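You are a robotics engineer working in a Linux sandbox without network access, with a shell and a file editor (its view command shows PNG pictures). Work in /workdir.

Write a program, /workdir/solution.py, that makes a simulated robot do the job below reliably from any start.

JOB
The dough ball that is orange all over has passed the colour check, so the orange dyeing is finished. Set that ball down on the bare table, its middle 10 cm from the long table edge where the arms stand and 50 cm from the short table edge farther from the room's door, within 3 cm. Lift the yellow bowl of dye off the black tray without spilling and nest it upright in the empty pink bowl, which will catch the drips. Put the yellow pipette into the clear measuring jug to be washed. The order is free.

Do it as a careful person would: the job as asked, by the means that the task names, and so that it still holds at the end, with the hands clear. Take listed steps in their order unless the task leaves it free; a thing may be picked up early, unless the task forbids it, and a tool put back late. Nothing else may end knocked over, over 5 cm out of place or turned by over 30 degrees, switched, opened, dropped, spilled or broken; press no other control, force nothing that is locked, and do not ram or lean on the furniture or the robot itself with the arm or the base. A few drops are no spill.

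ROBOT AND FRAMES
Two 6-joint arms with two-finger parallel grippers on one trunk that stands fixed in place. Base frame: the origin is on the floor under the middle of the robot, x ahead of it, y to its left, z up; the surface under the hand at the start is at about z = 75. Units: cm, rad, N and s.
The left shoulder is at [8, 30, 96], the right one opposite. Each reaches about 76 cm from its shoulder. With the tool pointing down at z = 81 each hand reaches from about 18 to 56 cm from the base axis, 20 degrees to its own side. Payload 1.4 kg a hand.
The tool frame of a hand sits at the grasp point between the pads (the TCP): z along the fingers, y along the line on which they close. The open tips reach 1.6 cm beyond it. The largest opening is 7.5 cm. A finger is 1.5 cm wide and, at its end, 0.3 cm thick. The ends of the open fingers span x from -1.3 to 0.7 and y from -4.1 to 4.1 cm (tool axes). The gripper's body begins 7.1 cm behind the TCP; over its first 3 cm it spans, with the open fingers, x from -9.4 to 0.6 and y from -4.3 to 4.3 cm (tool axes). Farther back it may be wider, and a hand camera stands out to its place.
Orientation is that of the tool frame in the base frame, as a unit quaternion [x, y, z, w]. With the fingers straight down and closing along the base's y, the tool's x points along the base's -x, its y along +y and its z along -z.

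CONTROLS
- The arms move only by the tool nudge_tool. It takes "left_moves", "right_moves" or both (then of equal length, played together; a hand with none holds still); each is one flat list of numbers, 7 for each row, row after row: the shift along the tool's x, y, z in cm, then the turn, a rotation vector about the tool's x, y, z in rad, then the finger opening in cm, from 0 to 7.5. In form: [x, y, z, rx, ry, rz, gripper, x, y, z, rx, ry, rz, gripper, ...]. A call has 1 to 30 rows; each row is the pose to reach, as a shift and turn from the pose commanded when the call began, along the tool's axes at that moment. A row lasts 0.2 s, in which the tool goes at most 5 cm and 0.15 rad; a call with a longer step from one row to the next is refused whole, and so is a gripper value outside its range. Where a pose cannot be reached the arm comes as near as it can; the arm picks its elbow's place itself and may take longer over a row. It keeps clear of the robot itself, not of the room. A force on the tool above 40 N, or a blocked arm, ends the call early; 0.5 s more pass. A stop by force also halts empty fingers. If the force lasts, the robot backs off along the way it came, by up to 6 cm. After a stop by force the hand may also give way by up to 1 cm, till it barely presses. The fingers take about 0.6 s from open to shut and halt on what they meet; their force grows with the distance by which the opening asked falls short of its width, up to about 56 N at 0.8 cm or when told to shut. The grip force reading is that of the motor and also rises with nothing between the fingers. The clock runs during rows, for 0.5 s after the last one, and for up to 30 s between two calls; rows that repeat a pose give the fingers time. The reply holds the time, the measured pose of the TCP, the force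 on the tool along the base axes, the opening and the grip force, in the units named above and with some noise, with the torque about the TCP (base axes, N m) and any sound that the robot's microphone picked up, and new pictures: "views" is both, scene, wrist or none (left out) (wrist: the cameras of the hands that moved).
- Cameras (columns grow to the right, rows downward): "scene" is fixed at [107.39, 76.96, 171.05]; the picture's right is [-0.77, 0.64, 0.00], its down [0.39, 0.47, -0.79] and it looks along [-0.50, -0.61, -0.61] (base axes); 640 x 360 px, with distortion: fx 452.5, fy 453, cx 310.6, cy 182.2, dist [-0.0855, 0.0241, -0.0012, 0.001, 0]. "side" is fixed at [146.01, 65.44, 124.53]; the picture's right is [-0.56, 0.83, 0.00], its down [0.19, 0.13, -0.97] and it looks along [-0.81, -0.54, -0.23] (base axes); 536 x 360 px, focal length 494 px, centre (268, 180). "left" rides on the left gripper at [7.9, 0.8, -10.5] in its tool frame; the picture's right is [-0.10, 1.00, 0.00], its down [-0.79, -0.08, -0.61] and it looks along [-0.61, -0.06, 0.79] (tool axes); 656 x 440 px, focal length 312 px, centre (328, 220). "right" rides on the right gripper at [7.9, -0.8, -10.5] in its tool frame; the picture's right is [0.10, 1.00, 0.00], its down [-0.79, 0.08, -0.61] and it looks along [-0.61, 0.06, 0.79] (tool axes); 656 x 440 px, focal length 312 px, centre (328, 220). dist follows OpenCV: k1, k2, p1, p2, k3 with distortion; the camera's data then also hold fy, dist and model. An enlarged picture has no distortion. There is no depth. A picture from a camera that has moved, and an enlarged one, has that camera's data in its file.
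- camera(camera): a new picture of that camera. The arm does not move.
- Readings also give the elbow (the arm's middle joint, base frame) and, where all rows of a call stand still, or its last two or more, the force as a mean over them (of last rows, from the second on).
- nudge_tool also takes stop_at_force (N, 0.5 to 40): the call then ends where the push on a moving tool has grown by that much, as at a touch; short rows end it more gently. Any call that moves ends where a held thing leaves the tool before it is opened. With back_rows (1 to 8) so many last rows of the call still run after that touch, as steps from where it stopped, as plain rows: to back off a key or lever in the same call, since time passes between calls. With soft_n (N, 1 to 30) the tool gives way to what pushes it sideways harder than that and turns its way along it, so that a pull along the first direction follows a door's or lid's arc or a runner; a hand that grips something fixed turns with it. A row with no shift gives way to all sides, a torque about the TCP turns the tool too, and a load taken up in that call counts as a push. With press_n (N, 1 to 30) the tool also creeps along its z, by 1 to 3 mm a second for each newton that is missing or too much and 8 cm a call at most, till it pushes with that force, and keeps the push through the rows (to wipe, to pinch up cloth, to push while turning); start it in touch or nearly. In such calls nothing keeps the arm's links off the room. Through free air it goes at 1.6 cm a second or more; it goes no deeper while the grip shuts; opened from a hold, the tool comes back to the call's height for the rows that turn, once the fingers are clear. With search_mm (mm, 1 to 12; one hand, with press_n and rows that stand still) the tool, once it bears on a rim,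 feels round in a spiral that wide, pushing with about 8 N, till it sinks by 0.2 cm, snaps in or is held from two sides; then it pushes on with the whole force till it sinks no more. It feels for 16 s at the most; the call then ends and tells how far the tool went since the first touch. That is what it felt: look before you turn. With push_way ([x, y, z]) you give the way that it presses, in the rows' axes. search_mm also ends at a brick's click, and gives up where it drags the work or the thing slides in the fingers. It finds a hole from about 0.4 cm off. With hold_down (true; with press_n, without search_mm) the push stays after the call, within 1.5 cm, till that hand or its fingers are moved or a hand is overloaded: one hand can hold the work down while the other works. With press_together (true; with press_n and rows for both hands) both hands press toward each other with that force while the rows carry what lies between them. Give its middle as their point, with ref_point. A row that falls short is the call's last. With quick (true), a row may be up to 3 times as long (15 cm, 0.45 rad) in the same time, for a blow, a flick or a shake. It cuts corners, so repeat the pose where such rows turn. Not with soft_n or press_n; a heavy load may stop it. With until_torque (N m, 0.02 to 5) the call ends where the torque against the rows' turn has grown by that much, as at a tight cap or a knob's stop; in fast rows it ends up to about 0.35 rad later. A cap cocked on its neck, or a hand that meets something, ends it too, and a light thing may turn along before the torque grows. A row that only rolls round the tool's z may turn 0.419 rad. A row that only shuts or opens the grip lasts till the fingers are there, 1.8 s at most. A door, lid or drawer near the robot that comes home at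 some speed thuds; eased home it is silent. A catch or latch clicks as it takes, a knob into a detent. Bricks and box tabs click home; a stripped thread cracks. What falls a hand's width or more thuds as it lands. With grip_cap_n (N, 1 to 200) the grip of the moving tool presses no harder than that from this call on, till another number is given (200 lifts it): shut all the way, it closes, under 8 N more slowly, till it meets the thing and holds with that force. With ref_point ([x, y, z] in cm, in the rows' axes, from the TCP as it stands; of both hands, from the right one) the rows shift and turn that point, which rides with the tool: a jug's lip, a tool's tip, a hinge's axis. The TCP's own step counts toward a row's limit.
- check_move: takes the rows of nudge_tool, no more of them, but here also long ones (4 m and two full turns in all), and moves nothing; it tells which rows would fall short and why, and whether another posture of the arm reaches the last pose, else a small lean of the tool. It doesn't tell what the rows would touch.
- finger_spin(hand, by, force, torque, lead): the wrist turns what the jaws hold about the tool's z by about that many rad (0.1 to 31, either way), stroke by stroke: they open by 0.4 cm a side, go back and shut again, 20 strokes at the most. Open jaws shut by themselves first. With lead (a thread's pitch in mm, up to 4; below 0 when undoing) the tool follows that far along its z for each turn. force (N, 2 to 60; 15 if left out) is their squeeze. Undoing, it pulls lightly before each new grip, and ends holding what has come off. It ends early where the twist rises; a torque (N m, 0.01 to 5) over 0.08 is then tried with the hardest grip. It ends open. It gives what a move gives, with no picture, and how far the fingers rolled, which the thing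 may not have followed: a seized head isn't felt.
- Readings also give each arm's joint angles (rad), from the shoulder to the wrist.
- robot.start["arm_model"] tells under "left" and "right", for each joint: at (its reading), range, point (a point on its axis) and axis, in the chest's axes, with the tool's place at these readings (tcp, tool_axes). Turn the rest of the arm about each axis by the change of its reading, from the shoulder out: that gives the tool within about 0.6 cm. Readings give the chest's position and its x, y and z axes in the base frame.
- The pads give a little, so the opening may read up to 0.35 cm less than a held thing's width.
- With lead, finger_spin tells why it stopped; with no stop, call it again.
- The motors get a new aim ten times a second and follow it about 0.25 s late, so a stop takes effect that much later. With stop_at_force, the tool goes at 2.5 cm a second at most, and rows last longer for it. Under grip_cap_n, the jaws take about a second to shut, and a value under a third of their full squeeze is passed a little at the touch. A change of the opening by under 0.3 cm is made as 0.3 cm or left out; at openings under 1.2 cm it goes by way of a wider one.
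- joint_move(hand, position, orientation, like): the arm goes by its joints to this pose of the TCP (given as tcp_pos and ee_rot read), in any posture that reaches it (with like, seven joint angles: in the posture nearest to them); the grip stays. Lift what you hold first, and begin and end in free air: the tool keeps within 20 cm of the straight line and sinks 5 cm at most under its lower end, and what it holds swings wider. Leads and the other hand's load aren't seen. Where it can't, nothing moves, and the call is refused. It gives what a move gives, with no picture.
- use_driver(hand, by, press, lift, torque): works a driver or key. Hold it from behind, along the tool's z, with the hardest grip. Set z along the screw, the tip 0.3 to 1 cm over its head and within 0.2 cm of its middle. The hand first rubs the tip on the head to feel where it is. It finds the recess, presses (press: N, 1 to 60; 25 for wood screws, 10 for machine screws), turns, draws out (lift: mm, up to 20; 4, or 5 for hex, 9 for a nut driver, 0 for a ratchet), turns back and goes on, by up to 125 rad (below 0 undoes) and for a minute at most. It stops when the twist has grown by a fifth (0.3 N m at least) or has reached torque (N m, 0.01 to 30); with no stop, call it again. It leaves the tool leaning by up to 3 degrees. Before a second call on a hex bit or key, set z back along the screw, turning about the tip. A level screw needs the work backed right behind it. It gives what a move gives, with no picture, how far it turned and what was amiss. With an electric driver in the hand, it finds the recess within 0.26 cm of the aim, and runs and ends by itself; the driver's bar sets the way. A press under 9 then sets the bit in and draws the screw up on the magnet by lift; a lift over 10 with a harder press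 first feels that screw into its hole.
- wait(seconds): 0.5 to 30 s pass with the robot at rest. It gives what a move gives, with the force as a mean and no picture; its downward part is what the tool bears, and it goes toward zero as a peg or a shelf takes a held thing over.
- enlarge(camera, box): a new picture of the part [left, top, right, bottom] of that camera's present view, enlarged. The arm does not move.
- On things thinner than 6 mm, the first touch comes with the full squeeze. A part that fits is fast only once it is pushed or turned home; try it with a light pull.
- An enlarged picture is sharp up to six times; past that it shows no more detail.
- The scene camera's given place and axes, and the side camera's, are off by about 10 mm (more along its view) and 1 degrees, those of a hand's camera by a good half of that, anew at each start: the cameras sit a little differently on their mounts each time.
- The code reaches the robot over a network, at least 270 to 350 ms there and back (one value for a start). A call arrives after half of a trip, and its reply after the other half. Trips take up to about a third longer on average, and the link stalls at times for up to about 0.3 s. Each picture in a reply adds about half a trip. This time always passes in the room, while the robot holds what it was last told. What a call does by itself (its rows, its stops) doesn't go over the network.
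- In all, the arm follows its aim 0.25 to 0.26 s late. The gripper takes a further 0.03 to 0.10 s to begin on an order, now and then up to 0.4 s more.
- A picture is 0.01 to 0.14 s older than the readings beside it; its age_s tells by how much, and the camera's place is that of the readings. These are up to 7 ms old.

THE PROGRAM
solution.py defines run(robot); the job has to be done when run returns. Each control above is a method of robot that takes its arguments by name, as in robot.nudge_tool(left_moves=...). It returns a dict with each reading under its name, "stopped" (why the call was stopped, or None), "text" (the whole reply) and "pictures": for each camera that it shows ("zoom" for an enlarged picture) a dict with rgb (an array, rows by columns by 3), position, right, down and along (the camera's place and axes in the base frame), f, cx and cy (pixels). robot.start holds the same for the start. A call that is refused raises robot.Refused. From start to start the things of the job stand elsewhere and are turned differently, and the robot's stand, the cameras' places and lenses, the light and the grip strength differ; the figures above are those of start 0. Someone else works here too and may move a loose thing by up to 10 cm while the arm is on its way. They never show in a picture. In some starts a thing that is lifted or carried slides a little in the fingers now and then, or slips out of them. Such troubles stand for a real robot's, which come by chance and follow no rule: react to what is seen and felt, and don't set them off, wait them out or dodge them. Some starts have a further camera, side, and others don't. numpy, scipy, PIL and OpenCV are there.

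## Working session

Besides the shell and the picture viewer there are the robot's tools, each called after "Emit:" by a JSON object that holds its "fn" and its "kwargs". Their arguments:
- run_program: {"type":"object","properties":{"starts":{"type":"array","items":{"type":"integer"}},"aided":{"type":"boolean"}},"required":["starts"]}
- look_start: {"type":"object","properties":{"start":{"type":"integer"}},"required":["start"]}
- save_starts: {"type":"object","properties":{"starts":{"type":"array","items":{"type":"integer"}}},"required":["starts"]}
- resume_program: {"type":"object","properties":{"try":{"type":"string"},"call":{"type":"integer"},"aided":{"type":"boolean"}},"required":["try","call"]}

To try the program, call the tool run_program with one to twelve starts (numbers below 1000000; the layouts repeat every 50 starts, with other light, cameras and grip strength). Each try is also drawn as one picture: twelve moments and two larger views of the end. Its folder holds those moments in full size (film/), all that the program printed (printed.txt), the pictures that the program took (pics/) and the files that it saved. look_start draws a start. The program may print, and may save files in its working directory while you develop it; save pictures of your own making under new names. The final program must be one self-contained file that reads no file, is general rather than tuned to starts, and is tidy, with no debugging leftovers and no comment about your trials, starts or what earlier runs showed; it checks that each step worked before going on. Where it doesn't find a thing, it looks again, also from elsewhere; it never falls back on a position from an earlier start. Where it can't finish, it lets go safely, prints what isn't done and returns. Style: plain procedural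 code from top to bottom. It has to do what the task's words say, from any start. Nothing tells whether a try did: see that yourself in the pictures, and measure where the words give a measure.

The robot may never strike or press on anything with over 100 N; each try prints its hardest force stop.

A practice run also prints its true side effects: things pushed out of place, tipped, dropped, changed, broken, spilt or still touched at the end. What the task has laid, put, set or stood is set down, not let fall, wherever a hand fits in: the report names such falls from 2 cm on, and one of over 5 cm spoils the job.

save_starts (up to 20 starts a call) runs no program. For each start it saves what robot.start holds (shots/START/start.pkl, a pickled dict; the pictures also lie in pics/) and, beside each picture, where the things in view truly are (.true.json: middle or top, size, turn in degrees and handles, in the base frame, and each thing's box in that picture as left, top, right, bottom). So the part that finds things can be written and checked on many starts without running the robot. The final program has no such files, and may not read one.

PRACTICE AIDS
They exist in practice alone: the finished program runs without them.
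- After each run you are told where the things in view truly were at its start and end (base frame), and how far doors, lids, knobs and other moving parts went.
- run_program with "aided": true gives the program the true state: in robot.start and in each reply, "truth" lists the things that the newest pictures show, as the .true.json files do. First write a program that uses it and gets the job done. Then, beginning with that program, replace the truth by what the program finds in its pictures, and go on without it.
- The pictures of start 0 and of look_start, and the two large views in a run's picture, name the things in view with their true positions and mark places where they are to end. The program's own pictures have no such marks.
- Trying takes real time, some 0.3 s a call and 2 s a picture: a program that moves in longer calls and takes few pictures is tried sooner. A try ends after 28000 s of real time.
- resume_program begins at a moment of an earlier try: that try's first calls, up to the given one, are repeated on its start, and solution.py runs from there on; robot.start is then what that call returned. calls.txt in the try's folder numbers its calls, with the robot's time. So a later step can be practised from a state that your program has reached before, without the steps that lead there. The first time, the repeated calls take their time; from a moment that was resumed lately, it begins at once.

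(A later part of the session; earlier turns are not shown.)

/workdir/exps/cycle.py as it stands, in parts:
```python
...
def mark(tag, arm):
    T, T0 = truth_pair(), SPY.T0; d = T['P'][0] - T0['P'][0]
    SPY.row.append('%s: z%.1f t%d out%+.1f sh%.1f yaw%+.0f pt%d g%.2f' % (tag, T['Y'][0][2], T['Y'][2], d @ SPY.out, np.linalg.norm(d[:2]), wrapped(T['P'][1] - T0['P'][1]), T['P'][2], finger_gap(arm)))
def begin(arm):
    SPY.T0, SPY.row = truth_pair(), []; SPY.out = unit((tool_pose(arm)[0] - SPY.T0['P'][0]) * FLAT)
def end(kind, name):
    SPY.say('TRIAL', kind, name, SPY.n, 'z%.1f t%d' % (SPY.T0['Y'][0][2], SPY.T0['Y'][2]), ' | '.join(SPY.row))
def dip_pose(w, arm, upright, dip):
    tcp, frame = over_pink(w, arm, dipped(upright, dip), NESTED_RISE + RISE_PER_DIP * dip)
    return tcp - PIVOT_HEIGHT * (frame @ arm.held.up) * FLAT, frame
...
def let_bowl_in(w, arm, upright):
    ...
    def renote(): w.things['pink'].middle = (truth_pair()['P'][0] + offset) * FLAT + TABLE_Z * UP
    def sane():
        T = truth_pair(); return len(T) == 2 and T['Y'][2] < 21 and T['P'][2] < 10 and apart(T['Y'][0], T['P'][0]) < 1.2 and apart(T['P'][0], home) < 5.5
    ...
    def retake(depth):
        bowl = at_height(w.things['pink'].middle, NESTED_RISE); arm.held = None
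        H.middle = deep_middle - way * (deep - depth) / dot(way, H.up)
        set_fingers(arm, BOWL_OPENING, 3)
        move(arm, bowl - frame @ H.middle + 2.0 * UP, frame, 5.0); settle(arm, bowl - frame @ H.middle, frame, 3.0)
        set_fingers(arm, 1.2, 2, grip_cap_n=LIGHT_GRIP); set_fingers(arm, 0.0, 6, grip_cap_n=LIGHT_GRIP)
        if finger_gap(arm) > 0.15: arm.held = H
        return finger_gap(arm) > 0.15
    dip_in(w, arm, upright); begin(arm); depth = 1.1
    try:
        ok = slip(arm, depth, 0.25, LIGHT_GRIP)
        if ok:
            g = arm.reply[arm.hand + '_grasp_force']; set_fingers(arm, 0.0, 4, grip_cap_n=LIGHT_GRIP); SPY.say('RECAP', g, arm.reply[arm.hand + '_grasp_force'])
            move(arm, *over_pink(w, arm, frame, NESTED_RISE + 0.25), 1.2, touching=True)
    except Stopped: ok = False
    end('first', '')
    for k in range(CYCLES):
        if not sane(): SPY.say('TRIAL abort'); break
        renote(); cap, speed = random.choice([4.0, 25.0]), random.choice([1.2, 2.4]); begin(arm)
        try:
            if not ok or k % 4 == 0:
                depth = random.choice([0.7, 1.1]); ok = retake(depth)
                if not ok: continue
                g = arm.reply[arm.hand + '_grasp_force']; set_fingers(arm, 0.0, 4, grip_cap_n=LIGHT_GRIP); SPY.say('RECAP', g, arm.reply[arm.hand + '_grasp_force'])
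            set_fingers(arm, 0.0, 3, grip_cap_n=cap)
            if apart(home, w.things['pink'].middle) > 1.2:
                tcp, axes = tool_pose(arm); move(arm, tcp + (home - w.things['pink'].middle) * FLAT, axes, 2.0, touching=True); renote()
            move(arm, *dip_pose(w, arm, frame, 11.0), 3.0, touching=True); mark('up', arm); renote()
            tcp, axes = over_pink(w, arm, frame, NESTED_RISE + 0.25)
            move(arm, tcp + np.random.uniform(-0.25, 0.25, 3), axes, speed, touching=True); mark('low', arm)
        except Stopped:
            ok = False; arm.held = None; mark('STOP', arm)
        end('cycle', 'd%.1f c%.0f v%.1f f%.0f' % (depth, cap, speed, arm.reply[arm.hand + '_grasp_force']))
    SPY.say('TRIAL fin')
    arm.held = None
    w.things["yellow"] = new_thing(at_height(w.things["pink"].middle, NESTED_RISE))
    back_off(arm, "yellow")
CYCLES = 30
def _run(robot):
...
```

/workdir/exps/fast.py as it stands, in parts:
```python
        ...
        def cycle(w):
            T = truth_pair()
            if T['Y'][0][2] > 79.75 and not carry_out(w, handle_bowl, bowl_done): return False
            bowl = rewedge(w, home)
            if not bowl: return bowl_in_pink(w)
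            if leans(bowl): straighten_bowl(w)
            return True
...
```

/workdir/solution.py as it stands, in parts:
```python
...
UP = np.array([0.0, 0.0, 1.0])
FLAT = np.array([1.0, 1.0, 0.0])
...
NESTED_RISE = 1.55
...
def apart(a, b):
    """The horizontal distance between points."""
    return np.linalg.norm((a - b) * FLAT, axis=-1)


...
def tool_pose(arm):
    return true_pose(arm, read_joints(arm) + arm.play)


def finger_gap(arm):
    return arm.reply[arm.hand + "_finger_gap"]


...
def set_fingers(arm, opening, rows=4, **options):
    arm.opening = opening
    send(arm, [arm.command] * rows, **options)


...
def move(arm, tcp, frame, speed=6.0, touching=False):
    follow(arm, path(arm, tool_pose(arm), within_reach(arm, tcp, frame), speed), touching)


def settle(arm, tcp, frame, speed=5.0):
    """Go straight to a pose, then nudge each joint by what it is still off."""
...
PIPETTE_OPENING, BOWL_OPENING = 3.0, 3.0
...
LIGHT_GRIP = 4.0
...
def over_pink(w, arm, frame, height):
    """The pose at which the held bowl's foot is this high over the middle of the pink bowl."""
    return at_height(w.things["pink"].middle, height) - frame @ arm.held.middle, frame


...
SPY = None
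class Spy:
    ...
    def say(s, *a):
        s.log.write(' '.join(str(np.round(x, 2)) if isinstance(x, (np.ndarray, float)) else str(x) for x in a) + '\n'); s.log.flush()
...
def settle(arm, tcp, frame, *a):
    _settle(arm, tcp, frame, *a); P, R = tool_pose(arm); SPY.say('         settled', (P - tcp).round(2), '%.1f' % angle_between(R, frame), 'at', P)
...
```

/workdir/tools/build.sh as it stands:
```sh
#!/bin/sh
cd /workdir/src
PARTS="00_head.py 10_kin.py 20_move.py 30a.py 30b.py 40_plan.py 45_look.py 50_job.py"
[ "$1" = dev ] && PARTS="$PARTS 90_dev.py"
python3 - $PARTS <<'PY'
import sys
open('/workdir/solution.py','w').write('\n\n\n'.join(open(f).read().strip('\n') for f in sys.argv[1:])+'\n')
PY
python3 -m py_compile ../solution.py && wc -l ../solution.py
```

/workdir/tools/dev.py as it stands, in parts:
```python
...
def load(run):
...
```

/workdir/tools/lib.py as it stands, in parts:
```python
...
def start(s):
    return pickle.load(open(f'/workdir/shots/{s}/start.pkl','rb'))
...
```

```bash
cd /workdir && python3 - <<'E'
import re,glob,collections,numpy as np
S=collections.defaultdict(list); rec=[]
for d in sorted(glob.glob('runs/069_*')):
    odd=[]; tilts=[]
    for l in open(d+'/log.txt'):
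        if l.startswith('RECAP'): rec.append(tuple(round(float(x)) for x in l.split()[1:]))
        m=re.match(r'TRIAL cycle (d\S+) (c\S+) (v\S+) f(\S+) (\d+) (.*)',l)
        if m:
            ph=re.findall(r'(\w+): z(\S+) t(\d+) out(\S+) sh(\S+) yaw(\S+) pt(\d+)',m[6])
            S[(m[1],m[2],m[3])].append(ph)
            tilts.append(int(ph[0][2]))
            if any(p[0]=='STOP' or float(p[4])>1.8 or abs(int(p[5]))>20 or int(p[2])>16 for p in ph): odd.append(l.strip()[12:])
    print(d[-3:],'up tilts',tilts)
    for o in odd[:5]: print('     ',o)
for k in sorted(S): print(k,len(S[k]),'stops',sum(p[-1][0]=='STOP' for p in S[k]))
print([r for r in rec if r[0]>12],len(rec))
E
```

```text
600 up tilts [14, 14, 14, 14, 13, 14, 13, 13, 13, 13, 13, 13, 13, 12, 13, 13, 12, 13, 12, 12, 14, 14, 14, 14, 12, 13, 13, 14, 12, 12]
604 up tilts [13, 14, 14, 14, 13, 13, 12, 12, 13, 15, 13, 15, 14, 14, 15, 13, 14, 13, 14, 13, 10, 12, 11, 11, 12, 13, 13, 13, 13]
      d1.1 c4 v2.4 f6 138 z79.5 t3 up: z80.0 t14 out-0.7 sh0.7 yaw-73 pt13 g0.39 | low: z79.5 t3 out-0.4 sh0.6 yaw-71 pt3 g0.39
606 up tilts [8, 10, 8, 9, 10, 10, 9, 10, 9, 9, 10, 8, 9, 10, 8, 8, 9, 9, 8, 8, 11, 11, 11, 9, 9, 9, 9, 9, 9, 9]
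      d0.7 c4 v2.4 f7 142 z79.4 t2 up: z79.8 t9 out-0.8 sh0.8 yaw-27 pt9 g0.32 | low: z79.3 t0 out-0.8 sh1.1 yaw-26 pt0 g0.36
610 up tilts [13, 13, 13, 13, 13, 12, 12, 13, 13, 14, 14, 14, 12, 12, 13, 12, 13, 12, 13, 13, 12, 12, 11, 12, 13, 13, 13, 13, 14, 14]
612 up tilts [14, 14, 14, 14, 13, 13, 14, 14, 13, 14, 15, 12, 12, 13, 14, 12, 12, 12, 13, 11, 14, 14, 13, 13, 14, 14, 14, 15, 15, 15]
      d1.1 c25 v2.4 f21 134 z79.4 t2 up: z79.9 t12 out-0.4 sh0.6 yaw-37 pt12 g0.37 | low: z79.5 t3 out-0.2 sh0.2 yaw-36 pt3 g0.37
623 up tilts [14, 15, 14, 15, 14, 14, 14, 13, 12, 13, 13, 12, 14, 15, 15, 15, 13, 13, 14, 14, 14, 14, 14, 14, 14, 14, 14, 15, 14, 14]
635 up tilts [12, 12, 13, 12, 14, 14, 14, 14, 13, 12, 12, 12, 13, 13, 12, 12, 13, 13, 13, 12, 13, 14, 13, 12, 10, 10, 10, 10, 13, 13]
638 up tilts [13, 13, 13, 12, 12, 11, 11, 13, 13, 12, 12, 12, 13, 12, 12, 14, 13, 13, 12, 13, 13, 13, 13, 12, 13, 11, 11, 12, 12]
('d0.7', 'c25', 'v1.2') 28 stops 0
('d0.7', 'c25', 'v2.4') 43 stops 0
('d0.7', 'c4', 'v1.2') 38 stops 0
('d0.7', 'c4', 'v2.4') 28 stops 0
('d1.1', 'c25', 'v1.2') 31 stops 0
('d1.1', 'c25', 'v2.4') 25 stops 0
('d1.1', 'c4', 'v1.2') 22 stops 0
('d1.1', 'c4', 'v2.4') 23 stops 0
[(30, 30), (21, 20), (19, 20), (31, 32), (20, 20), (23, 22), (30, 30), (27, 27), (22, 20), (21, 22), (17, 16)] 72
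```

```bash
cd /workdir && for p in "604 138" "606 142" "612 134"; do set -- $p; echo == $1; grep -B14 "^TRIAL cycle.* $2 z" runs/069_start$1/log.txt | grep -v miss | cut -c1-150 | sed 's/_run>handle_bowl>nest_bowl>//'; done; cat runs/069_*/log.txt | grep '^TRIAL cycle' | grep -o 'up: z[0-9.]* t[0-9]* [^|]* pt[0-9]*' | awk '{t=substr($3,2); p=substr($NF,3); print (p>t-3)?"stuck":"slid"}' | sort | uniq -c
```

```text
== 604
RECAP 6.0 5.8
135 426.4 l let_bowl_in>set_fingers 3 [41.  36.4 82.5] D28.2 t26 r-28 F [0 0 0] gap 0.42 6.1  
136 429.4 l let_bowl_in>move 11 [43.2 36.2 82.5] D30.1 t26 r-29 F [-4  1  1] gap 0.39 5.9  
      TRUE yellow [47.1 31.9 79.3] 5.0 
      TRUE pink [47.1 31.9 77.7] 105.0 
137 434.9 l let_bowl_in>move 23 [42.9 35.2 84.6] D32.9 t23 r-32 F [-3  1 -1] gap 0.39 5.0  
      TRUE yellow [46.4 31.7 80. ] 6.0 14
      TRUE pink [46.1 32.  78.5] 104.0 13
138 440.8 l let_bowl_in>move 25 [41.5 36.  83. ] D28.6 t26 r-30 F [ 4  0 -2] gap 0.39 5.6  
      TRUE yellow [45.6 31.8 79.5] 6.0 3
      TRUE pink [45.6 31.9 77.9] 106.0 3
TRIAL cycle d1.1 c4 v2.4 f6 138 z79.5 t3 up: z80.0 t14 out-0.7 sh0.7 yaw-73 pt13 g0.39 | low: z79.5 t3 out-0.4 sh0.6 yaw-71 pt3 g0.39
== 606
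RECAP 7.0 6.5
139 438.3 l let_bowl_in>set_fingers 3 [47.8 37.6 83. ] D25.8 t49 r-20 F [-1 -1  0] gap 0.36 6.7  
140 440.8 l let_bowl_in>move 8 [49.  37.6 83. ] D26.9 t49 r-20 F [-4 -2  2] gap 0.36 6.4  
      TRUE yellow [51.9 32.3 79.3] 54.0 
      TRUE pink [51.9 32.3 77.7] 74.0 
141 445.6 l let_bowl_in>move 20 [48.4 36.5 84.5] D28.1 t45 r-17 F [ 0  1 -4] gap 0.32 6.0  
      TRUE yellow [51.3 31.9 79.8] 57.0 9
      TRUE pink [51.2 32.1 78.3] 77.0 9
142 451.5 l let_bowl_in>move 25 [47.5 37.2 83. ] D25.6 t49 r-21 F [1 0 3] gap 0.36 6.6  
      TRUE yellow [50.8 31.8 79.3] 58.0 
      TRUE pink [50.8 31.8 77.7] 78.0 
TRIAL cycle d0.7 c4 v2.4 f7 142 z79.4 t2 up: z79.8 t9 out-0.8 sh0.8 yaw-27 pt9 g0.32 | low: z79.3 t0 out-0.8 sh1.1 yaw-26 pt0 g0.36
== 612
RECAP 7.1 7.1
131 412.7 l let_bowl_in>set_fingers 3 [40.8 40.7 82.8] D29.9 t24 r-29 F [-3 -2  1] gap 0.37 21.2  
132 415.6 l let_bowl_in>move 10 [42.4 40.8 82.8] D31.5 t24 r-29 F [-5 -2  1] gap 0.37 21.2  
      TRUE yellow [46.6 37.1 79.3] 41.0 
      TRUE pink [46.6 37.1 77.7] -39.0 
133 420.5 l let_bowl_in>move 20 [42.5 40.  84.4] D34.3 t19 r-31 F [-1  1  0] gap 0.37 21.1  
      TRUE yellow [46.1 36.8 79.9] 41.0 12
      TRUE pink [45.8 37.  78.4] -40.0 12
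134 426.4 l let_bowl_in>move 25 [41.2 40.6 83.2] D30.5 t24 r-29 F [ 4  2 -2] gap 0.37 21.3  
      TRUE yellow [45.4 36.9 79.5] 41.0 3
      TRUE pink [45.4 36.9 77.9] -39.0 3
TRIAL cycle d1.1 c25 v2.4 f21 134 z79.4 t2 up: z79.9 t12 out-0.4 sh0.6 yaw-37 pt12 g0.37 | low: z79.5 t3 out-0.2 sh0.2 yaw-36 pt3 g0.37
     72 slid
    166 stuck
```

```bash
cd /workdir && for p in "604 135" "606 139" "612 131"; do set -- $p; echo == $1; grep -B17 "^$2 " runs/069_start$1/log.txt | grep -v 'miss\|settled' | cut -c1-130 | sed 's/_run>handle_bowl>nest_bowl>let_bowl_in>//'; done
```

```text
== 604
128 411.4 l move 26 [41.3 36.6 83.4] D28.7 t26 r-29 F [ 4  0 -2] gap 0.39 7.7  
      TRUE yellow [45.6 32.4 79.5] 77.0 3
      TRUE pink [45.6 32.5 77.9] 177.0 3
TRIAL cycle d0.7 c4 v2.4 f8 128 z79.4 t2 up: z80.0 t15 out-0.1 sh0.4 yaw+1 pt15 g0.39 | low: z79.5 t3 out+0.2 sh0.2 yaw+1 pt3 g0.3
129 413.5 l retake>set_fingers 3 [41.2 36.5 83.4] D28.7 t26 r-29 F [ 1 -1  0] gap 2.99 0.0 
      TRUE yellow [44.5 31.7 79.3] -1.0 
      TRUE pink [44.5 31.7 77.7] 99.0 
130 415.5 l retake>move 6 [41.2 36.5 84.9] D29.1 t26 r-29 F [ 0 -1 -2] gap 2.99 0.1  
131 418.2 l retake>settle>settle>move 9 [41.1 36.5 82.7] D28.4 t26 r-28 F [ 0 -1  1] gap 2.
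132 420.4 l retake>set_fingers 2 [41.  36.5 82.6] D28.2 t26 r-28 F [-1 -1  1] gap 1.09 0.1 
133 423.2 l retake>set_fingers 6 [41.  36.4 82.5] D28.2 t26 r-28 F [1 0 1] gap 0.42 6.0  
      TRUE yellow [45.  31.9 79.3] 5.0 
      TRUE pink [45.  31.9 77.7] 105.0 
134 424.9 l set_fingers 4 [41.  36.4 82.5] D28.2 t26 r-28 F [0 0 1] gap 0.42 5.8  
RECAP 6.0 5.8
135 426.4 l set_fingers 3 [41.  36.4 82.5] D28.2 t26 r-28 F [0 0 0] gap 0.42 6.1  
== 606
      TRUE yellow [50.9 32.9 79.3] 84.0 
      TRUE pink [51.  32.9 77.7] 104.0 
131 422.1 l move 18 [47.7 38.1 82.4] D26.1 t48 r-20 F [-2  0  3] gap 0.32 22.6  
TRIAL cycle d1.1 c25 v1.2 f23 131 z79.3 t0 up: z79.8 t8 out-0.4 sh1.0 yaw+0 pt8 g0.32 | low: z79.4 t2 out-0.3 sh0.6 yaw+1 pt2 g0.3
132 424.2 l retake>set_fingers 3 [47.8 38.1 82.5] D26.0 t48 r-20 F [0 0 0] gap 3.0 0.0  
      TRUE yellow [51.  32.4 79.3] 58.0 
      TRUE pink [51.  32.4 77.7] 78.0 
133 426.4 l retake>move 7 [47.7 38.2 85.2] D26.4 t49 r-20 F [ 1  0 -2] gap 3.0 0.0  
134 429.1 l retake>settle>settle>move 9 [47.3 37.7 82.7] D25.5 t49 r-21 F [0 0 2] gap 3.0 0
135 430.8 l retake>settle>settle 4 [47.6 37.6 82.9] D25.7 t49 r-20 F [-5  0 -1] gap 3.0 0.0
136 433.0 l retake>set_fingers 2 [47.7 37.6 83. ] D25.8 t49 r-20 F [-2 -1 -1] gap 1.12 0.0 
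137 435.2 l retake>set_fingers 6 [47.7 37.6 83. ] D25.8 t49 r-20 F [-2  0  0] gap 0.36 7.0 
138 436.9 l set_fingers 4 [47.7 37.6 83. ] D25.8 t49 r-20 F [-1  0  0] gap 0.36 6.5  
RECAP 7.0 6.5
139 438.3 l set_fingers 3 [47.8 37.6 83. ] D25.8 t49 r-20 F [-1 -1  0] gap 0.36 6.7  
== 612
      TRUE pink [45.2 36.9 77.9] -3.0 2
TRIAL cycle d0.7 c25 v2.4 f21 124 z79.5 t3 up: z79.9 t12 out-0.7 sh0.8 yaw+0 pt12 g0.37 | low: z79.4 t2 out-0.5 sh0.5 yaw+0 pt2 g0
125 400.1 l retake>set_fingers 3 [41.  40.5 83.5] D30.2 t24 r-29 F [ 4  1 -1] gap 2.99 0.1 
      TRUE yellow [45.2 37.5 79.7] 48.0 6
      TRUE pink [45.1 37.4 78.2] -32.0 6
126 402.1 l retake>move 6 [40.8 40.4 85. ] D30.6 t24 r-29 F [ 1 -1 -3] gap 2.99 0.0  
      TRUE yellow [45.4 37.5 79.3] 49.0 
      TRUE pink [45.4 37.5 77.7] -31.0 
127 404.8 l retake>settle>settle>move 9 [40.7 40.5 82.8] D29.9 t24 r-29 F [0 0 3] gap 2.99 
128 407.1 l retake>set_fingers 2 [40.7 40.6 82.7] D29.8 t24 r-29 F [0 0 2] gap 1.09 0.0  
129 409.5 l retake>set_fingers 6 [40.8 40.7 82.8] D29.9 t24 r-29 F [-2 -1  1] gap 0.41 7.1 
      TRUE yellow [45.2 36.9 79.3] 41.0 
      TRUE pink [45.2 36.9 77.7] -39.0 
130 411.2 l set_fingers 4 [40.8 40.7 82.8] D29.9 t24 r-29 F [-2 -1  1] gap 0.41 7.1  
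RECAP 7.1 7.1
131 412.7 l set_fingers 3 [40.8 40.7 82.8] D29.9 t24 r-29 F [-3 -2  1] gap 0.37 21.2  
```

```bash
cd /workdir && python3 - <<'E'
s=open('exps/cycle.py').read()
a=s.index("    for k in range(CYCLES):"); b=s.index("    SPY.say('TRIAL fin')")
new='''    yaw0 = [t['yaw'] for t in SPY.start['truth'] if t['name'] == 'plastic bowl' and t['size'][0] < 11.75 and t['centre'][1] < 55][0]
    variant = 'slack' if round(yaw0) in (-168, 14, -92, 86, 9, 88) else 'wide'
    for k in range(CYCLES):
        if not sane(): SPY.say('TRIAL abort'); break
        try:
            if ok:
                begin(arm); mark('held', arm); arm.held = None
                if variant == 'slack': set_fingers(arm, finger_gap(arm) + 0.25, 3); mark('slack', arm)
                set_fingers(arm, BOWL_OPENING, 5); mark('open', arm); end('release', variant)
            renote(); begin(arm); ok = retake(1.1); mark('retaken', arm)
            if not ok: continue
            if apart(home, w.things['pink'].middle) > 1.2:
                tcp, axes = tool_pose(arm); move(arm, tcp + (home - w.things['pink'].middle) * FLAT, axes, 2.0, touching=True); renote()
            move(arm, *dip_pose(w, arm, frame, 7.0), 3.0, touching=True); mark('up', arm); renote()
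            move(arm, *over_pink(w, arm, frame, NESTED_RISE + 0.25), 2.4, touching=True); mark('low', arm)
        except Stopped:
            ok = False; arm.held = None; mark('STOP', arm)
        end('cycle', variant)
'''
s=s[:a]+new+s[b:]
s=s.replace("""                g = arm.reply[arm.hand + '_grasp_force']; set_fingers(arm, 0.0, 4, grip_cap_n=LIGHT_GRIP); SPY.say('RECAP', g, arm.reply[arm.hand + '_grasp_force'])\n""","")
s=s.replace("""            g = arm.reply[arm.hand + '_grasp_force']; set_fingers(arm, 0.0, 4, grip_cap_n=LIGHT_GRIP); SPY.say('RECAP', g, arm.reply[arm.hand + '_grasp_force'])\n""","")
s=s.replace("""        set_fingers(arm, BOWL_OPENING, 3)
        move(arm, bowl - frame @ H.middle + 2.0 * UP, frame, 5.0); settle(""","""        if arm.opening != BOWL_OPENING: set_fingers(arm, BOWL_OPENING, 3)
        move(arm, bowl - frame @ H.middle + 1.5 * UP, frame, 5.0); settle(""")
s=s.replace("CYCLES = 30","CYCLES = 22")
open('exps/cycle2.py','w').write(s)
E
sh tools/build.sh dev >/dev/null; cat exps/cycle2.py >> solution.py; python3 -m py_compile solution.py; python3 -c "
import pickle;print([ (t['name'],t.get('yaw'),t['size'],t['centre']) for t in pickle.load(open('/workdir/runs/069_start604/start.pkl','rb'))['truth'] if 'plastic' in t['name']])"
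```

```text
[('plastic bowl', 90.0, [11.9, 11.7, 5.5], [66.0, 9.0, 78.0]), ('plastic bowl', -168.0, [11.6, 11.4, 5.5], [46.2, 32.6, 77.7])]
```

Emit:
{"fn": "run_program", "kwargs": {"starts": [650,654,656,660,662,673,685,688,652,669], "aided": true}}

```text
start 650: the program ran to its end; ended at 663 s after 249 calls; force stops 0; side effects: none; picture: runs/070_start650/film.png
truly, at the start (base frame, cm): all-orange dough ball middle [63.0, 20.0, 77.7], turned 90.0 degrees; craft table middle [102.0, 20.0, 37.5], turned 90.0 degrees; plastic bowl middle [66.0, 9.0, 78.0], turned 90.0 degrees; plastic bowl middle [46.2, 30.7, 77.7], turned 88.0 degrees; yellow pipette middle [45.0, 7.3, 75.5], turned -90.0 degrees; measuring jug middle [65.5, -20.0, 82.2], turned 0.0 degrees; scrap of dried leaf middle [50.8, 18.2, 75.2], turned 90.0 degrees; dark dried chickpea middle [51.3, 9.8, 75.3], turned 90.0 degrees; dark dried chickpea middle [50.1, 7.9, 75.4], turned 90.0 degrees; steel mixing bowl middle [57.0, -54.0, 80.2], turned 90.0 degrees; yellow pipette bulb middle [45.4, 1.9, 75.7], slid to -0.0 (shut 0.0, open 0.6); orange-dotted dough ball middle [70.5, 22.0, 77.4], turned 90.0 degrees; dark dried chickpea middle [59.4, -4.1, 75.4], turned 90.0 degrees; lid middle [47.5, 67.0, 86.1], turned 98.0 degrees; orange-flecked dough ball middle [72.5, 13.2, 77.4], turned 90.0 degrees; dye bottle middle [47.5, 67.0, 80.8], turned 98.0 degrees
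truly, at the end (base frame, cm): all-orange dough ball middle [63.0, 20.0, 77.7], turned 90.0 degrees; craft table middle [102.0, 20.0, 37.5], turned 90.0 degrees; plastic bowl middle [46.4, 29.8, 79.3], turned 40.0 degrees; plastic bowl middle [46.4, 29.8, 77.7], turned 40.0 degrees; measuring jug middle [65.5, -20.0, 82.2], turned 0.0 degrees; scrap of dried leaf middle [50.8, 18.2, 75.2], turned 90.0 degrees; orange-dotted dough ball middle [70.5, 22.0, 77.4], turned 90.0 degrees; lid middle [47.5, 67.0, 86.1], turned 98.0 degrees; dye bottle middle [47.5, 67.0, 80.8], turned 98.0 degrees; steel mixing bowl middle [57.0, -54.0, 80.2], turned 90.0 degrees; split dough ball middle [77.1, 28.1, 77.4], turned 90.0 degrees; orange-flecked dough ball middle [72.5, 13.2, 77.4], turned 90.0 degrees; lid middle [48.7, 73.8, 86.1], turned 80.0 degrees; dye bottle middle [48.7, 73.8, 80.8], turned 80.0 degrees; blue-patched dough ball middle [77.2, 14.9, 77.5], turned 90.0 degrees; dark dried chickpea middle [59.4, -4.1, 75.4], turned 90.0 degrees
truly, parts that move: yellow pipette bulb slides from 0 (shut) to 6 (open) mm: -0 at the start, -0 to -0 on the way, -0 at the end; kitchen scale tare button slides from 0 (shut) to 2 (open) mm: -0 at the start, -0 to -0 on the way, -0 at the end

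start 654: the program ran to its end; ended at 698 s after 259 calls; force stops 0; side effects: spilled 82 ml or g; something was spilt; picture: runs/070_start654/film.png
truly, at the start (base frame, cm): all-orange dough ball middle [63.0, 20.0, 77.7], turned 90.0 degrees; craft table middle [102.0, 20.0, 37.5], turned 90.0 degrees; plastic bowl middle [66.0, 9.0, 78.0], turned 90.0 degrees; plastic bowl middle [46.2, 32.6, 77.7], turned -168.0 degrees; yellow pipette middle [47.2, -11.1, 75.5], turned -65.0 degrees; measuring jug middle [65.5, -20.0, 82.2], turned 0.0 degrees; scrap of dried leaf middle [50.8, 18.2, 75.2], turned 90.0 degrees; yellow pipette bulb middle [49.8, -15.9, 75.7], slid to -0.0 (shut 0.0, open 0.6); dark dried chickpea middle [51.3, 9.8, 75.3], turned 90.0 degrees; dark dried chickpea middle [50.1, 7.9, 75.4], turned 90.0 degrees; steel mixing bowl middle [57.0, -54.0, 80.2], turned 90.0 degrees; orange-dotted dough ball middle [70.5, 22.0, 77.4], turned 90.0 degrees; dark dried chickpea middle [59.4, -4.1, 75.4], turned 90.0 degrees; lid middle [47.5, 67.0, 86.1], turned 98.0 degrees; orange-flecked dough ball middle [72.5, 13.2, 77.4], turned 90.0 degrees; dye bottle middle [47.5, 67.0, 80.8], turned 98.0 degrees
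truly, at the end (base frame, cm): all-orange dough ball middle [63.0, 20.0, 77.7], turned 90.0 degrees; craft table middle [102.0, 20.0, 37.5], turned 90.0 degrees; plastic bowl middle [45.7, 32.0, 79.3], turned -29.0 degrees; plastic bowl middle [45.7, 32.0, 77.7], turned 71.0 degrees; yellow pipette middle [47.2, -11.1, 75.5], turned -65.0 degrees; measuring jug middle [65.5, -20.0, 82.2], turned 0.0 degrees; lid middle [47.5, 67.0, 86.1], turned 98.0 degrees; dye bottle middle [47.5, 67.0, 80.8], turned 98.0 degrees; orange-dotted dough ball middle [70.5, 22.0, 77.4], turned 90.0 degrees; steel mixing bowl middle [57.0, -54.0, 80.2], turned 90.0 degrees; split dough ball middle [77.1, 28.1, 77.4], turned 90.0 degrees; lid middle [48.7, 73.8, 86.1], turned 80.0 degrees; dye bottle middle [48.7, 73.8, 80.8], turned 80.0 degrees; orange-flecked dough ball middle [72.5, 13.2, 77.4], turned 90.0 degrees; plastic bowl middle [63.5, 70.0, 77.7], turned 90.0 degrees; blue-patched dough ball middle [77.2, 14.9, 77.5], turned 90.0 degrees
truly, parts that move: yellow pipette bulb slides from 0 (shut) to 6 (open) mm: -0 at the start, -0 to -0 on the way, -0 at the end

start 656: the program ran to its end; ended at 640 s after 227 calls; force stops 0; side effects: spilled 5 ml or g; pink bowl was pushed out of place; something was spilt; picture: runs/070_start656/film.png
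truly, at the start (base frame, cm): all-orange dough ball middle [68.0, 20.0, 77.7], turned 90.0 degrees; craft table middle [107.0, 20.0, 37.5], turned 90.0 degrees; plastic bowl middle [71.0, 9.0, 78.0], turned 90.0 degrees; plastic bowl middle [50.8, 32.9, 77.7], turned 112.0 degrees; yellow pipette middle [50.3, 3.6, 75.5], turned 88.0 degrees; measuring jug middle [70.5, -20.0, 82.2], turned 0.0 degrees; scrap of dried leaf middle [55.8, 18.2, 75.2], turned 90.0 degrees; yellow pipette bulb middle [50.1, 9.0, 75.7], slid to -0.0 (shut 0.0, open 0.6); dark dried chickpea middle [55.1, 7.9, 75.4], turned 90.0 degrees; steel mixing bowl middle [62.0, -54.0, 80.2], turned 90.0 degrees; dark dried chickpea middle [64.4, -4.1, 75.4], turned 90.0 degrees; orange-dotted dough ball middle [75.5, 22.0, 77.4], turned 90.0 degrees; lid middle [52.5, 67.0, 86.1], turned 98.0 degrees; dye bottle middle [52.5, 67.0, 80.8], turned 98.0 degrees; orange-flecked dough ball middle [77.5, 13.2, 77.4], turned 90.0 degrees; split dough ball middle [82.1, 28.1, 77.4], turned 90.0 degrees
truly, at the end (base frame, cm): all-orange dough ball middle [68.0, 20.0, 77.7], turned 90.0 degrees; craft table middle [107.0, 20.0, 37.5], turned 90.0 degrees; plastic bowl middle [51.0, 29.2, 79.3], turned 53.0 degrees; plastic bowl middle [51.0, 29.2, 77.7], turned 73.0 degrees; yellow pipette middle [50.3, 3.6, 75.5], turned 88.0 degrees; measuring jug middle [70.5, -20.0, 82.2], turned 0.0 degrees; scrap of dried leaf middle [55.8, 18.2, 75.2], turned 90.0 degrees; lid middle [52.5, 67.0, 86.1], turned 98.0 degrees; dye bottle middle [52.5, 67.0, 80.8], turned 98.0 degrees; orange-dotted dough ball middle [75.5, 22.0, 77.4], turned 90.0 degrees; lid middle [53.7, 73.8, 86.1], turned 80.0 degrees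; split dough ball middle [82.1, 28.1, 77.4], turned 90.0 degrees; dye bottle middle [53.7, 73.8, 80.8], turned 80.0 degrees; steel mixing bowl middle [62.0, -54.0, 80.2], turned 90.0 degrees; orange-flecked dough ball middle [77.5, 13.2, 77.4], turned 90.0 degrees; plastic bowl middle [68.5, 70.0, 77.7], turned 90.0 degrees
truly, parts that move: yellow pipette bulb slides from 0 (shut) to 6 (open) mm: -0 at the start, -0 to -0 on the way, -0 at the end

start 660: the program ran to its end; ended at 664 s after 237 calls; force stops 0; side effects: pink bowl was pushed out of place; picture: runs/070_start660/film.png
truly, at the start (base frame, cm): all-orange dough ball middle [63.0, 20.0, 77.7], turned 90.0 degrees; craft table middle [102.0, 20.0, 37.5], turned 90.0 degrees; plastic bowl middle [66.0, 9.0, 78.0], turned 90.0 degrees; plastic bowl middle [45.0, 30.3, 77.7], turned -97.0 degrees; yellow pipette middle [45.0, 3.8, 75.5], turned 104.0 degrees; measuring jug middle [65.5, -20.0, 82.2], turned 0.0 degrees; scrap of dried leaf middle [50.8, 18.2, 75.2], turned 90.0 degrees; yellow pipette bulb middle [43.4, 9.0, 75.7], slid to -0.0 (shut 0.0, open 0.6); dark dried chickpea middle [51.3, 9.8, 75.3], turned 90.0 degrees; dark dried chickpea middle [50.1, 7.9, 75.4], turned 90.0 degrees; steel mixing bowl middle [57.0, -54.0, 80.2], turned 90.0 degrees; orange-dotted dough ball middle [70.5, 22.0, 77.4], turned 90.0 degrees; dark dried chickpea middle [59.4, -4.1, 75.4], turned 90.0 degrees; lid middle [47.5, 67.0, 86.1], turned 98.0 degrees; orange-flecked dough ball middle [72.5, 13.2, 77.4], turned 90.0 degrees; dye bottle middle [47.5, 67.0, 80.8], turned 98.0 degrees
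truly, at the end (base frame, cm): all-orange dough ball middle [63.0, 20.0, 77.7], turned 90.0 degrees; craft table middle [102.0, 20.0, 37.5], turned 90.0 degrees; plastic bowl middle [46.1, 28.5, 79.3], turned -16.0 degrees; plastic bowl middle [46.1, 28.5, 77.7], turned 164.0 degrees; measuring jug middle [65.5, -20.0, 82.2], turned 0.0 degrees; scrap of dried leaf middle [50.8, 18.2, 75.2], turned 90.0 degrees; orange-dotted dough ball middle [70.5, 22.0, 77.4], turned 90.0 degrees; lid middle [47.5, 67.0, 86.1], turned 98.0 degrees; steel mixing bowl middle [57.0, -54.0, 80.2], turned 90.0 degrees; dye bottle middle [47.5, 67.0, 80.8], turned 98.0 degrees; split dough ball middle [77.1, 28.1, 77.4], turned 90.0 degrees; orange-flecked dough ball middle [72.5, 13.2, 77.4], turned 90.0 degrees; blue-patched dough ball middle [77.2, 14.9, 77.5], turned 90.0 degrees; lid middle [48.7, 73.8, 86.1], turned 80.0 degrees; dark dried chickpea middle [59.4, -4.1, 75.4], turned 90.0 degrees; dye bottle middle [48.7, 73.8, 80.8], turned 80.0 degrees
truly, parts that move: yellow pipette bulb slides from 0 (shut) to 6 (open) mm: -0 at the start, -0 to -0 on the way, -0 at the end; kitchen scale tare button slides from 0 (shut) to 2 (open) mm: -0 at the start, -0 to -0 on the way, -0 at the end

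start 662: the program crashed; ended at 121 s after 46 calls; force stops 0; side effects: none; picture: runs/070_start662/film.png
truly, at the start (base frame, cm): all-orange dough ball middle [63.0, 25.0, 77.7], turned 90.0 degrees; craft table middle [102.0, 25.0, 37.5], turned 90.0 degrees; plastic bowl middle [66.0, 14.0, 78.0], turned 90.0 degrees; plastic bowl middle [45.4, 37.2, 77.7], turned 14.0 degrees; yellow pipette middle [46.8, 4.9, 75.5], turned 141.0 degrees; measuring jug middle [65.5, -15.0, 82.2], turned 0.0 degrees; scrap of dried leaf middle [50.8, 23.2, 75.2], turned 90.0 degrees; dark dried chickpea middle [51.3, 14.8, 75.3], turned 90.0 degrees; dark dried chickpea middle [50.1, 12.9, 75.4], turned 90.0 degrees; yellow pipette bulb middle [42.3, 7.9, 75.7], slid to -0.0 (shut 0.0, open 0.6); steel mixing bowl middle [57.0, -49.0, 80.2], turned 90.0 degrees; orange-dotted dough ball middle [70.5, 27.0, 77.4], turned 90.0 degrees; orange-flecked dough ball middle [72.5, 18.2, 77.4], turned 90.0 degrees; dark dried chickpea middle [59.4, 0.9, 75.4], turned 90.0 degrees; kitchen scale middle [77.0, -29.5, 75.9], turned 94.0 degrees; split dough ball middle [77.1, 33.1, 77.4], turned 90.0 degrees
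truly, at the end (base frame, cm): all-orange dough ball middle [63.0, 25.0, 77.7], turned 90.0 degrees; craft table middle [102.0, 25.0, 37.5], turned 90.0 degrees; plastic bowl middle [66.0, 14.0, 78.0], turned 90.0 degrees; plastic bowl middle [45.4, 37.2, 77.7], turned 14.0 degrees; yellow pipette middle [46.8, 4.9, 75.5], turned 141.0 degrees; measuring jug middle [65.5, -15.0, 82.2], turned 0.0 degrees; steel mixing bowl middle [57.0, -49.0, 80.2], turned 90.0 degrees; scrap of dried leaf middle [50.8, 23.2, 75.2], turned 90.0 degrees; lid middle [47.5, 72.0, 86.1], turned 98.0 degrees; dark dried chickpea middle [51.3, 14.8, 75.3], turned 90.0 degrees; dark dried chickpea middle [50.1, 12.9, 75.4], turned 90.0 degrees; dye bottle middle [47.5, 72.0, 80.8], turned 98.0 degrees
truly, parts that move: yellow pipette bulb slides from 0 (shut) to 6 (open) mm: -0 at the start, -0 to -0 on the way, -0 at the end; kitchen scale tare button slides from 0 (shut) to 2 (open) mm: -0 at the start, -0 to -0 on the way, -0 at the end
Traceback (most recent call last):
  File "solution.py", line 1677, in run
    if not STATE: return _run(SPY)
                         ~~~~^^^^^
  File "solution.py", line 1780, in _run
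    try: handle_bowl(w)
         ~~~~~~~~~~~^^^
  File "solution.py", line 1668, in g
    return f(w, *a)
  File "solution.py", line 1524, in handle_bowl
    plan = look_for(w, "pink") and look_for(w, "yellow") and plan_bowl(w)
           ~~~~~~~~^^^^^^^^^^^
  File "solution.py", line 1190, in look_for
    make_way(w, arm)
    ~~~~~~~~^^^^^^^^
  File "solution.py", line 1166, in make_way
    park(other_arm(w, arm), obstacles(w))
                            ~~~~~~~~~^^^
  File "solution.py", line 895, in obstacles
    return cKDTree(np.vstack([w.clutter] + [outline_of(name, thing) for name, thing in w.things.items()
                   ~~~~~~~~~^^^^^^^^^^^^^^^^^^^^^^^^^^^^^^^^^^^^^^^^^^^^^^^^^^^^^^^^^^^^^^^^^^^^^^^^^^^
ValueError: all the input array dimensions except for the concatenation axis must match exactly, but along dimension 1, the array at index 0 has size 1 and the array at index 1 has size 3

start 673: the program ran to its end; ended at 677 s after 239 calls; force stops 0; side effects: spilled 11 ml or g; something was spilt; picture: runs/070_start673/film.png
truly, at the start (base frame, cm): all-orange dough ball middle [63.0, 20.0, 77.7], turned 90.0 degrees; craft table middle [102.0, 20.0, 37.5], turned 90.0 degrees; plastic bowl middle [66.0, 9.0, 78.0], turned 90.0 degrees; plastic bowl middle [45.8, 35.0, 77.7], turned 22.0 degrees; yellow pipette middle [42.5, -7.3, 75.5], turned -110.0 degrees; measuring jug middle [65.5, -20.0, 82.2], turned 0.0 degrees; yellow pipette bulb middle [41.0, -12.5, 75.7], slid to -0.0 (shut 0.0, open 0.6); dark dried chickpea middle [51.3, 9.8, 75.3], turned 90.0 degrees; dark dried chickpea middle [50.1, 7.9, 75.4], turned 90.0 degrees; steel mixing bowl middle [57.0, -54.0, 80.2], turned 90.0 degrees; orange-dotted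 dough ball middle [70.5, 22.0, 77.4], turned 90.0 degrees; dark dried chickpea middle [59.4, -4.1, 75.4], turned 90.0 degrees; dye bottle middle [47.5, 67.0, 80.8], turned 98.0 degrees; orange-flecked dough ball middle [72.5, 13.2, 77.4], turned 90.0 degrees; split dough ball middle [77.1, 28.1, 77.4], turned 90.0 degrees; kitchen scale middle [77.0, -34.5, 75.9], turned 94.0 degrees
truly, at the end (base frame, cm): all-orange dough ball middle [63.0, 20.0, 77.7], turned 90.0 degrees; craft table middle [102.0, 20.0, 37.5], turned 90.0 degrees; plastic bowl middle [46.1, 34.0, 79.3], turned -62.0 degrees; plastic bowl middle [46.1, 34.0, 77.7], turned -122.0 degrees; yellow pipette middle [42.5, -7.3, 75.5], turned -110.0 degrees; measuring jug middle [65.5, -20.0, 82.2], turned 0.0 degrees; scrap of dried leaf middle [50.8, 18.2, 75.2], turned 90.0 degrees; lid middle [47.5, 67.0, 86.1], turned 98.0 degrees; dye bottle middle [47.5, 67.0, 80.8], turned 98.0 degrees; orange-dotted dough ball middle [70.5, 22.0, 77.4], turned 90.0 degrees; steel mixing bowl middle [57.0, -54.0, 80.2], turned 90.0 degrees; yellow pipette bulb middle [41.0, -12.5, 75.7], slid to -0.0 (shut 0.0, open 0.6); lid middle [48.7, 73.8, 86.1], turned 80.0 degrees; dye bottle middle [48.7, 73.8, 80.8], turned 80.0 degrees; split dough ball middle [77.1, 28.1, 77.4], turned 90.0 degrees; plastic bowl middle [63.5, 70.0, 77.7], turned 90.0 degrees
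truly, parts that move: yellow pipette bulb slides from 0 (shut) to 6 (open) mm: -0 at the start, -0 to -0 on the way, -0 at the end; kitchen scale tare button slides from 0 (shut) to 2 (open) mm: -0 at the start, -0 to -0 on the way, -0 at the end

start 685: the program ran to its end; ended at 682 s after 261 calls; force stops 0; side effects: pink bowl was pushed out of place; picture: runs/070_start685/film.png
truly, at the start (base frame, cm): all-orange dough ball middle [63.0, 15.0, 77.7], turned 90.0 degrees; craft table middle [102.0, 15.0, 37.5], turned 90.0 degrees; plastic bowl middle [66.0, 4.0, 78.0], turned 90.0 degrees; plastic bowl middle [47.3, 23.0, 77.7], turned -92.0 degrees; yellow pipette middle [43.9, -5.3, 75.5], turned 114.0 degrees; measuring jug middle [65.5, -25.0, 82.2], turned 0.0 degrees; scrap of dried leaf middle [50.8, 13.2, 75.2], turned 90.0 degrees; dark dried chickpea middle [51.3, 4.8, 75.3], turned 90.0 degrees; dark dried chickpea middle [50.1, 2.9, 75.4], turned 90.0 degrees; dark dried chickpea middle [59.4, -9.1, 75.4], turned 90.0 degrees; yellow pipette bulb middle [41.4, -0.5, 75.7], slid to -0.0 (shut 0.0, open 0.6); lid middle [47.5, 62.0, 86.1], turned 98.0 degrees; dye bottle middle [47.5, 62.0, 80.8], turned 98.0 degrees; steel mixing bowl middle [57.0, -59.0, 80.2], turned 90.0 degrees; orange-dotted dough ball middle [70.5, 17.0, 77.4], turned 90.0 degrees; split dough ball middle [77.1, 23.1, 77.4], turned 90.0 degrees
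truly, at the end (base frame, cm): all-orange dough ball middle [63.0, 15.0, 77.7], turned 90.0 degrees; craft table middle [102.0, 15.0, 37.5], turned 90.0 degrees; plastic bowl middle [48.1, 20.9, 79.3], turned 13.0 degrees; plastic bowl middle [48.1, 20.9, 77.7], turned -167.0 degrees; yellow pipette middle [43.9, -5.3, 75.5], turned 114.0 degrees; measuring jug middle [65.5, -25.0, 82.2], turned 0.0 degrees; scrap of dried leaf middle [50.8, 13.2, 75.2], turned 90.0 degrees; orange-dotted dough ball middle [70.5, 17.0, 77.4], turned 90.0 degrees; lid middle [47.5, 62.0, 86.1], turned 98.0 degrees; split dough ball middle [77.1, 23.1, 77.4], turned 90.0 degrees; orange-flecked dough ball middle [72.5, 8.2, 77.4], turned 90.0 degrees; dye bottle middle [47.5, 62.0, 80.8], turned 98.0 degrees; steel mixing bowl middle [57.0, -59.0, 80.2], turned 90.0 degrees; blue-patched dough ball middle [77.2, 9.9, 77.5], turned 90.0 degrees; dark dried chickpea middle [59.4, -9.1, 75.4], turned 90.0 degrees; lid middle [48.7, 68.8, 86.1], turned 80.0 degrees
truly, parts that move: yellow pipette bulb slides from 0 (shut) to 6 (open) mm: -0 at the start, -0 to -0 on the way, -0 at the end; kitchen scale tare button slides from 0 (shut) to 2 (open) mm: -0 at the start, -0 to -0 on the way, -0 at the end

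start 688: the program ran to its end; ended at 682 s after 233 calls; force stops 0; side effects: pink bowl was pushed out of place; something was spilt; picture: runs/070_start688/film.png
truly, at the start (base frame, cm): all-orange dough ball middle [63.0, 20.0, 77.7], turned 90.0 degrees; craft table middle [102.0, 20.0, 37.5], turned 90.0 degrees; plastic bowl middle [66.0, 9.0, 78.0], turned 90.0 degrees; plastic bowl middle [45.7, 30.6, 77.7], turned -79.0 degrees; yellow pipette middle [45.8, -9.6, 75.5], turned -12.0 degrees; measuring jug middle [65.5, -20.0, 82.2], turned 0.0 degrees; scrap of dried leaf middle [50.8, 18.2, 75.2], turned 90.0 degrees; yellow pipette bulb middle [51.2, -10.4, 75.7], slid to -0.0 (shut 0.0, open 0.6); dark dried chickpea middle [51.3, 9.8, 75.3], turned 90.0 degrees; dark dried chickpea middle [50.1, 7.9, 75.4], turned 90.0 degrees; steel mixing bowl middle [57.0, -54.0, 80.2], turned 90.0 degrees; orange-dotted dough ball middle [70.5, 22.0, 77.4], turned 90.0 degrees; dark dried chickpea middle [59.4, -4.1, 75.4], turned 90.0 degrees; lid middle [47.5, 67.0, 86.1], turned 98.0 degrees; orange-flecked dough ball middle [72.5, 13.2, 77.4], turned 90.0 degrees; dye bottle middle [47.5, 67.0, 80.8], turned 98.0 degrees
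truly, at the end (base frame, cm): all-orange dough ball middle [63.0, 20.0, 77.7], turned 90.0 degrees; craft table middle [102.0, 20.0, 37.5], turned 90.0 degrees; plastic bowl middle [45.5, 29.5, 79.3], turned -71.0 degrees; plastic bowl middle [45.5, 29.5, 77.7], turned 129.0 degrees; yellow pipette middle [45.8, -9.6, 75.5], turned -12.0 degrees; measuring jug middle [65.5, -20.0, 82.2], turned 0.0 degrees; scrap of dried leaf middle [50.8, 18.2, 75.2], turned 90.0 degrees; orange-dotted dough ball middle [70.5, 22.0, 77.4], turned 90.0 degrees; lid middle [47.5, 67.0, 86.1], turned 98.0 degrees; steel mixing bowl middle [57.0, -54.0, 80.2], turned 90.0 degrees; dye bottle middle [47.5, 67.0, 80.8], turned 98.0 degrees; split dough ball middle [77.1, 28.1, 77.4], turned 90.0 degrees; orange-flecked dough ball middle [72.5, 13.2, 77.4], turned 90.0 degrees; lid middle [48.7, 73.8, 86.1], turned 80.0 degrees; yellow pipette bulb middle [51.2, -10.4, 75.7], slid to -0.0 (shut 0.0, open 0.6); blue-patched dough ball middle [77.2, 14.9, 77.5], turned 90.0 degrees
truly, parts that move: yellow pipette bulb slides from 0 (shut) to 6 (open) mm: -0 at the start, -0 to -0 on the way, -0 at the end

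start 652: the program ran to its end; ended at 122 s after 48 calls; force stops 0; side effects: none; picture: runs/070_start652/film.png
truly, at the start (base frame, cm): all-orange dough ball middle [58.0, 25.0, 77.7], turned 90.0 degrees; craft table middle [97.0, 25.0, 37.5], turned 90.0 degrees; plastic bowl middle [61.0, 14.0, 78.0], turned 90.0 degrees; plastic bowl middle [41.1, 37.3, 77.7], turned 86.0 degrees; yellow pipette middle [40.0, 6.6, 75.5], turned 88.0 degrees; measuring jug middle [60.5, -15.0, 82.2], turned 0.0 degrees; scrap of dried leaf middle [45.8, 23.2, 75.2], turned 90.0 degrees; dark dried chickpea middle [46.3, 14.8, 75.3], turned 90.0 degrees; yellow pipette bulb middle [39.8, 12.0, 75.7], slid to -0.0 (shut 0.0, open 0.6); dark dried chickpea middle [45.1, 12.9, 75.4], turned 90.0 degrees; steel mixing bowl middle [52.0, -49.0, 80.2], turned 90.0 degrees; orange-dotted dough ball middle [65.5, 27.0, 77.4], turned 90.0 degrees; orange-flecked dough ball middle [67.5, 18.2, 77.4], turned 90.0 degrees; split dough ball middle [72.1, 33.1, 77.4], turned 90.0 degrees; kitchen scale middle [72.0, -29.5, 75.9], turned 94.0 degrees; dark dried chickpea middle [54.4, 0.9, 75.4], turned 90.0 degrees
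truly, at the end (base frame, cm): all-orange dough ball middle [58.0, 25.0, 77.7], turned 90.0 degrees; craft table middle [97.0, 25.0, 37.5], turned 90.0 degrees; plastic bowl middle [61.2, 13.8, 78.0], turned 93.0 degrees; plastic bowl middle [41.1, 37.3, 77.7], turned 86.0 degrees; measuring jug middle [60.5, -15.0, 82.2], turned 0.0 degrees; orange-flecked dough ball middle [67.9, 18.4, 77.4], turned 85.0 degrees; orange-dotted dough ball middle [65.5, 27.0, 77.4], turned 90.0 degrees; scrap of dried leaf middle [45.8, 23.2, 75.2], turned 90.0 degrees; dented dough ball middle [68.0, 7.1, 77.6], turned 90.0 degrees; blue-patched dough ball middle [72.3, 19.9, 77.5], turned 91.0 degrees; flat-sided dough ball middle [69.6, 1.5, 77.3], turned 90.0 degrees; split dough ball middle [72.1, 33.1, 77.4], turned 90.0 degrees; plain dough ball middle [75.5, 1.8, 77.5], turned 90.0 degrees; blue-striped dough ball middle [82.6, 15.9, 77.5], turned 90.0 degrees; steel mixing bowl middle [52.0, -49.0, 80.2], turned 90.0 degrees; torn dough lump middle [80.1, -0.3, 76.8]
truly, parts that move: yellow pipette bulb slides from 0 (shut) to 6 (open) mm: -0 at the start, -0 to -0 on the way, -0 at the end; kitchen scale tare button slides from 0 (shut) to 2 (open) mm: -0 at the start, -0 to -0 on the way, -0 at the end

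start 669: the program ran to its end; ended at 685 s after 238 calls; force stops 0; side effects: pink bowl was pushed out of place; picture: runs/070_start669/film.png
truly, at the start (base frame, cm): all-orange dough ball middle [58.0, 20.0, 77.7], turned 90.0 degrees; craft table middle [97.0, 20.0, 37.5], turned 90.0 degrees; plastic bowl middle [61.0, 9.0, 78.0], turned 90.0 degrees; plastic bowl middle [40.5, 28.0, 77.7], turned -23.0 degrees; yellow pipette middle [45.9, -8.7, 75.5], turned 105.0 degrees; measuring jug middle [60.5, -20.0, 82.2], turned 0.0 degrees; scrap of dried leaf middle [45.8, 18.2, 75.2], turned 90.0 degrees; dark dried chickpea middle [46.3, 9.8, 75.3], turned 90.0 degrees; dark dried chickpea middle [45.1, 7.9, 75.4], turned 90.0 degrees; steel mixing bowl middle [52.0, -54.0, 80.2], turned 90.0 degrees; orange-dotted dough ball middle [65.5, 22.0, 77.4], turned 90.0 degrees; yellow pipette bulb middle [44.1, -3.6, 75.7], slid to -0.0 (shut 0.0, open 0.6); dark dried chickpea middle [54.4, -4.1, 75.4], turned 90.0 degrees; split dough ball middle [72.1, 28.1, 77.4], turned 90.0 degrees; orange-flecked dough ball middle [67.5, 13.2, 77.4], turned 90.0 degrees; kitchen scale middle [72.0, -34.5, 75.9], turned 94.0 degrees
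truly, at the end (base frame, cm): all-orange dough ball middle [58.0, 20.0, 77.7], turned 90.0 degrees; craft table middle [97.0, 20.0, 37.5], turned 90.0 degrees; plastic bowl middle [41.5, 26.5, 79.3], turned -7.0 degrees; plastic bowl middle [41.5, 26.5, 77.7], turned -127.0 degrees; yellow pipette middle [45.9, -8.7, 75.5], turned 105.0 degrees; measuring jug middle [60.5, -20.0, 82.2], turned 0.0 degrees; scrap of dried leaf middle [45.8, 18.2, 75.2], turned 90.0 degrees; steel mixing bowl middle [52.0, -54.0, 80.2], turned 90.0 degrees; orange-dotted dough ball middle [65.5, 22.0, 77.4], turned 90.0 degrees; lid middle [42.5, 67.0, 86.1], turned 98.0 degrees; dye bottle middle [42.5, 67.0, 80.8], turned 98.0 degrees; split dough ball middle [72.1, 28.1, 77.4], turned 90.0 degrees; orange-flecked dough ball middle [67.8, 13.3, 77.4], turned 90.0 degrees; blue-patched dough ball middle [72.2, 14.9, 77.5], turned 90.0 degrees; lid middle [43.7, 73.8, 86.1], turned 80.0 degrees; dye bottle middle [43.7, 73.8, 80.8], turned 80.0 degrees
truly, parts that move: yellow pipette bulb slides from 0 (shut) to 6 (open) mm: -0 at the start, -0 to -0 on the way, -0 at the end; kitchen scale tare button slides from 0 (shut) to 2 (open) mm: -0 at the start, -0 to -0 on the way, -0 at the end
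```

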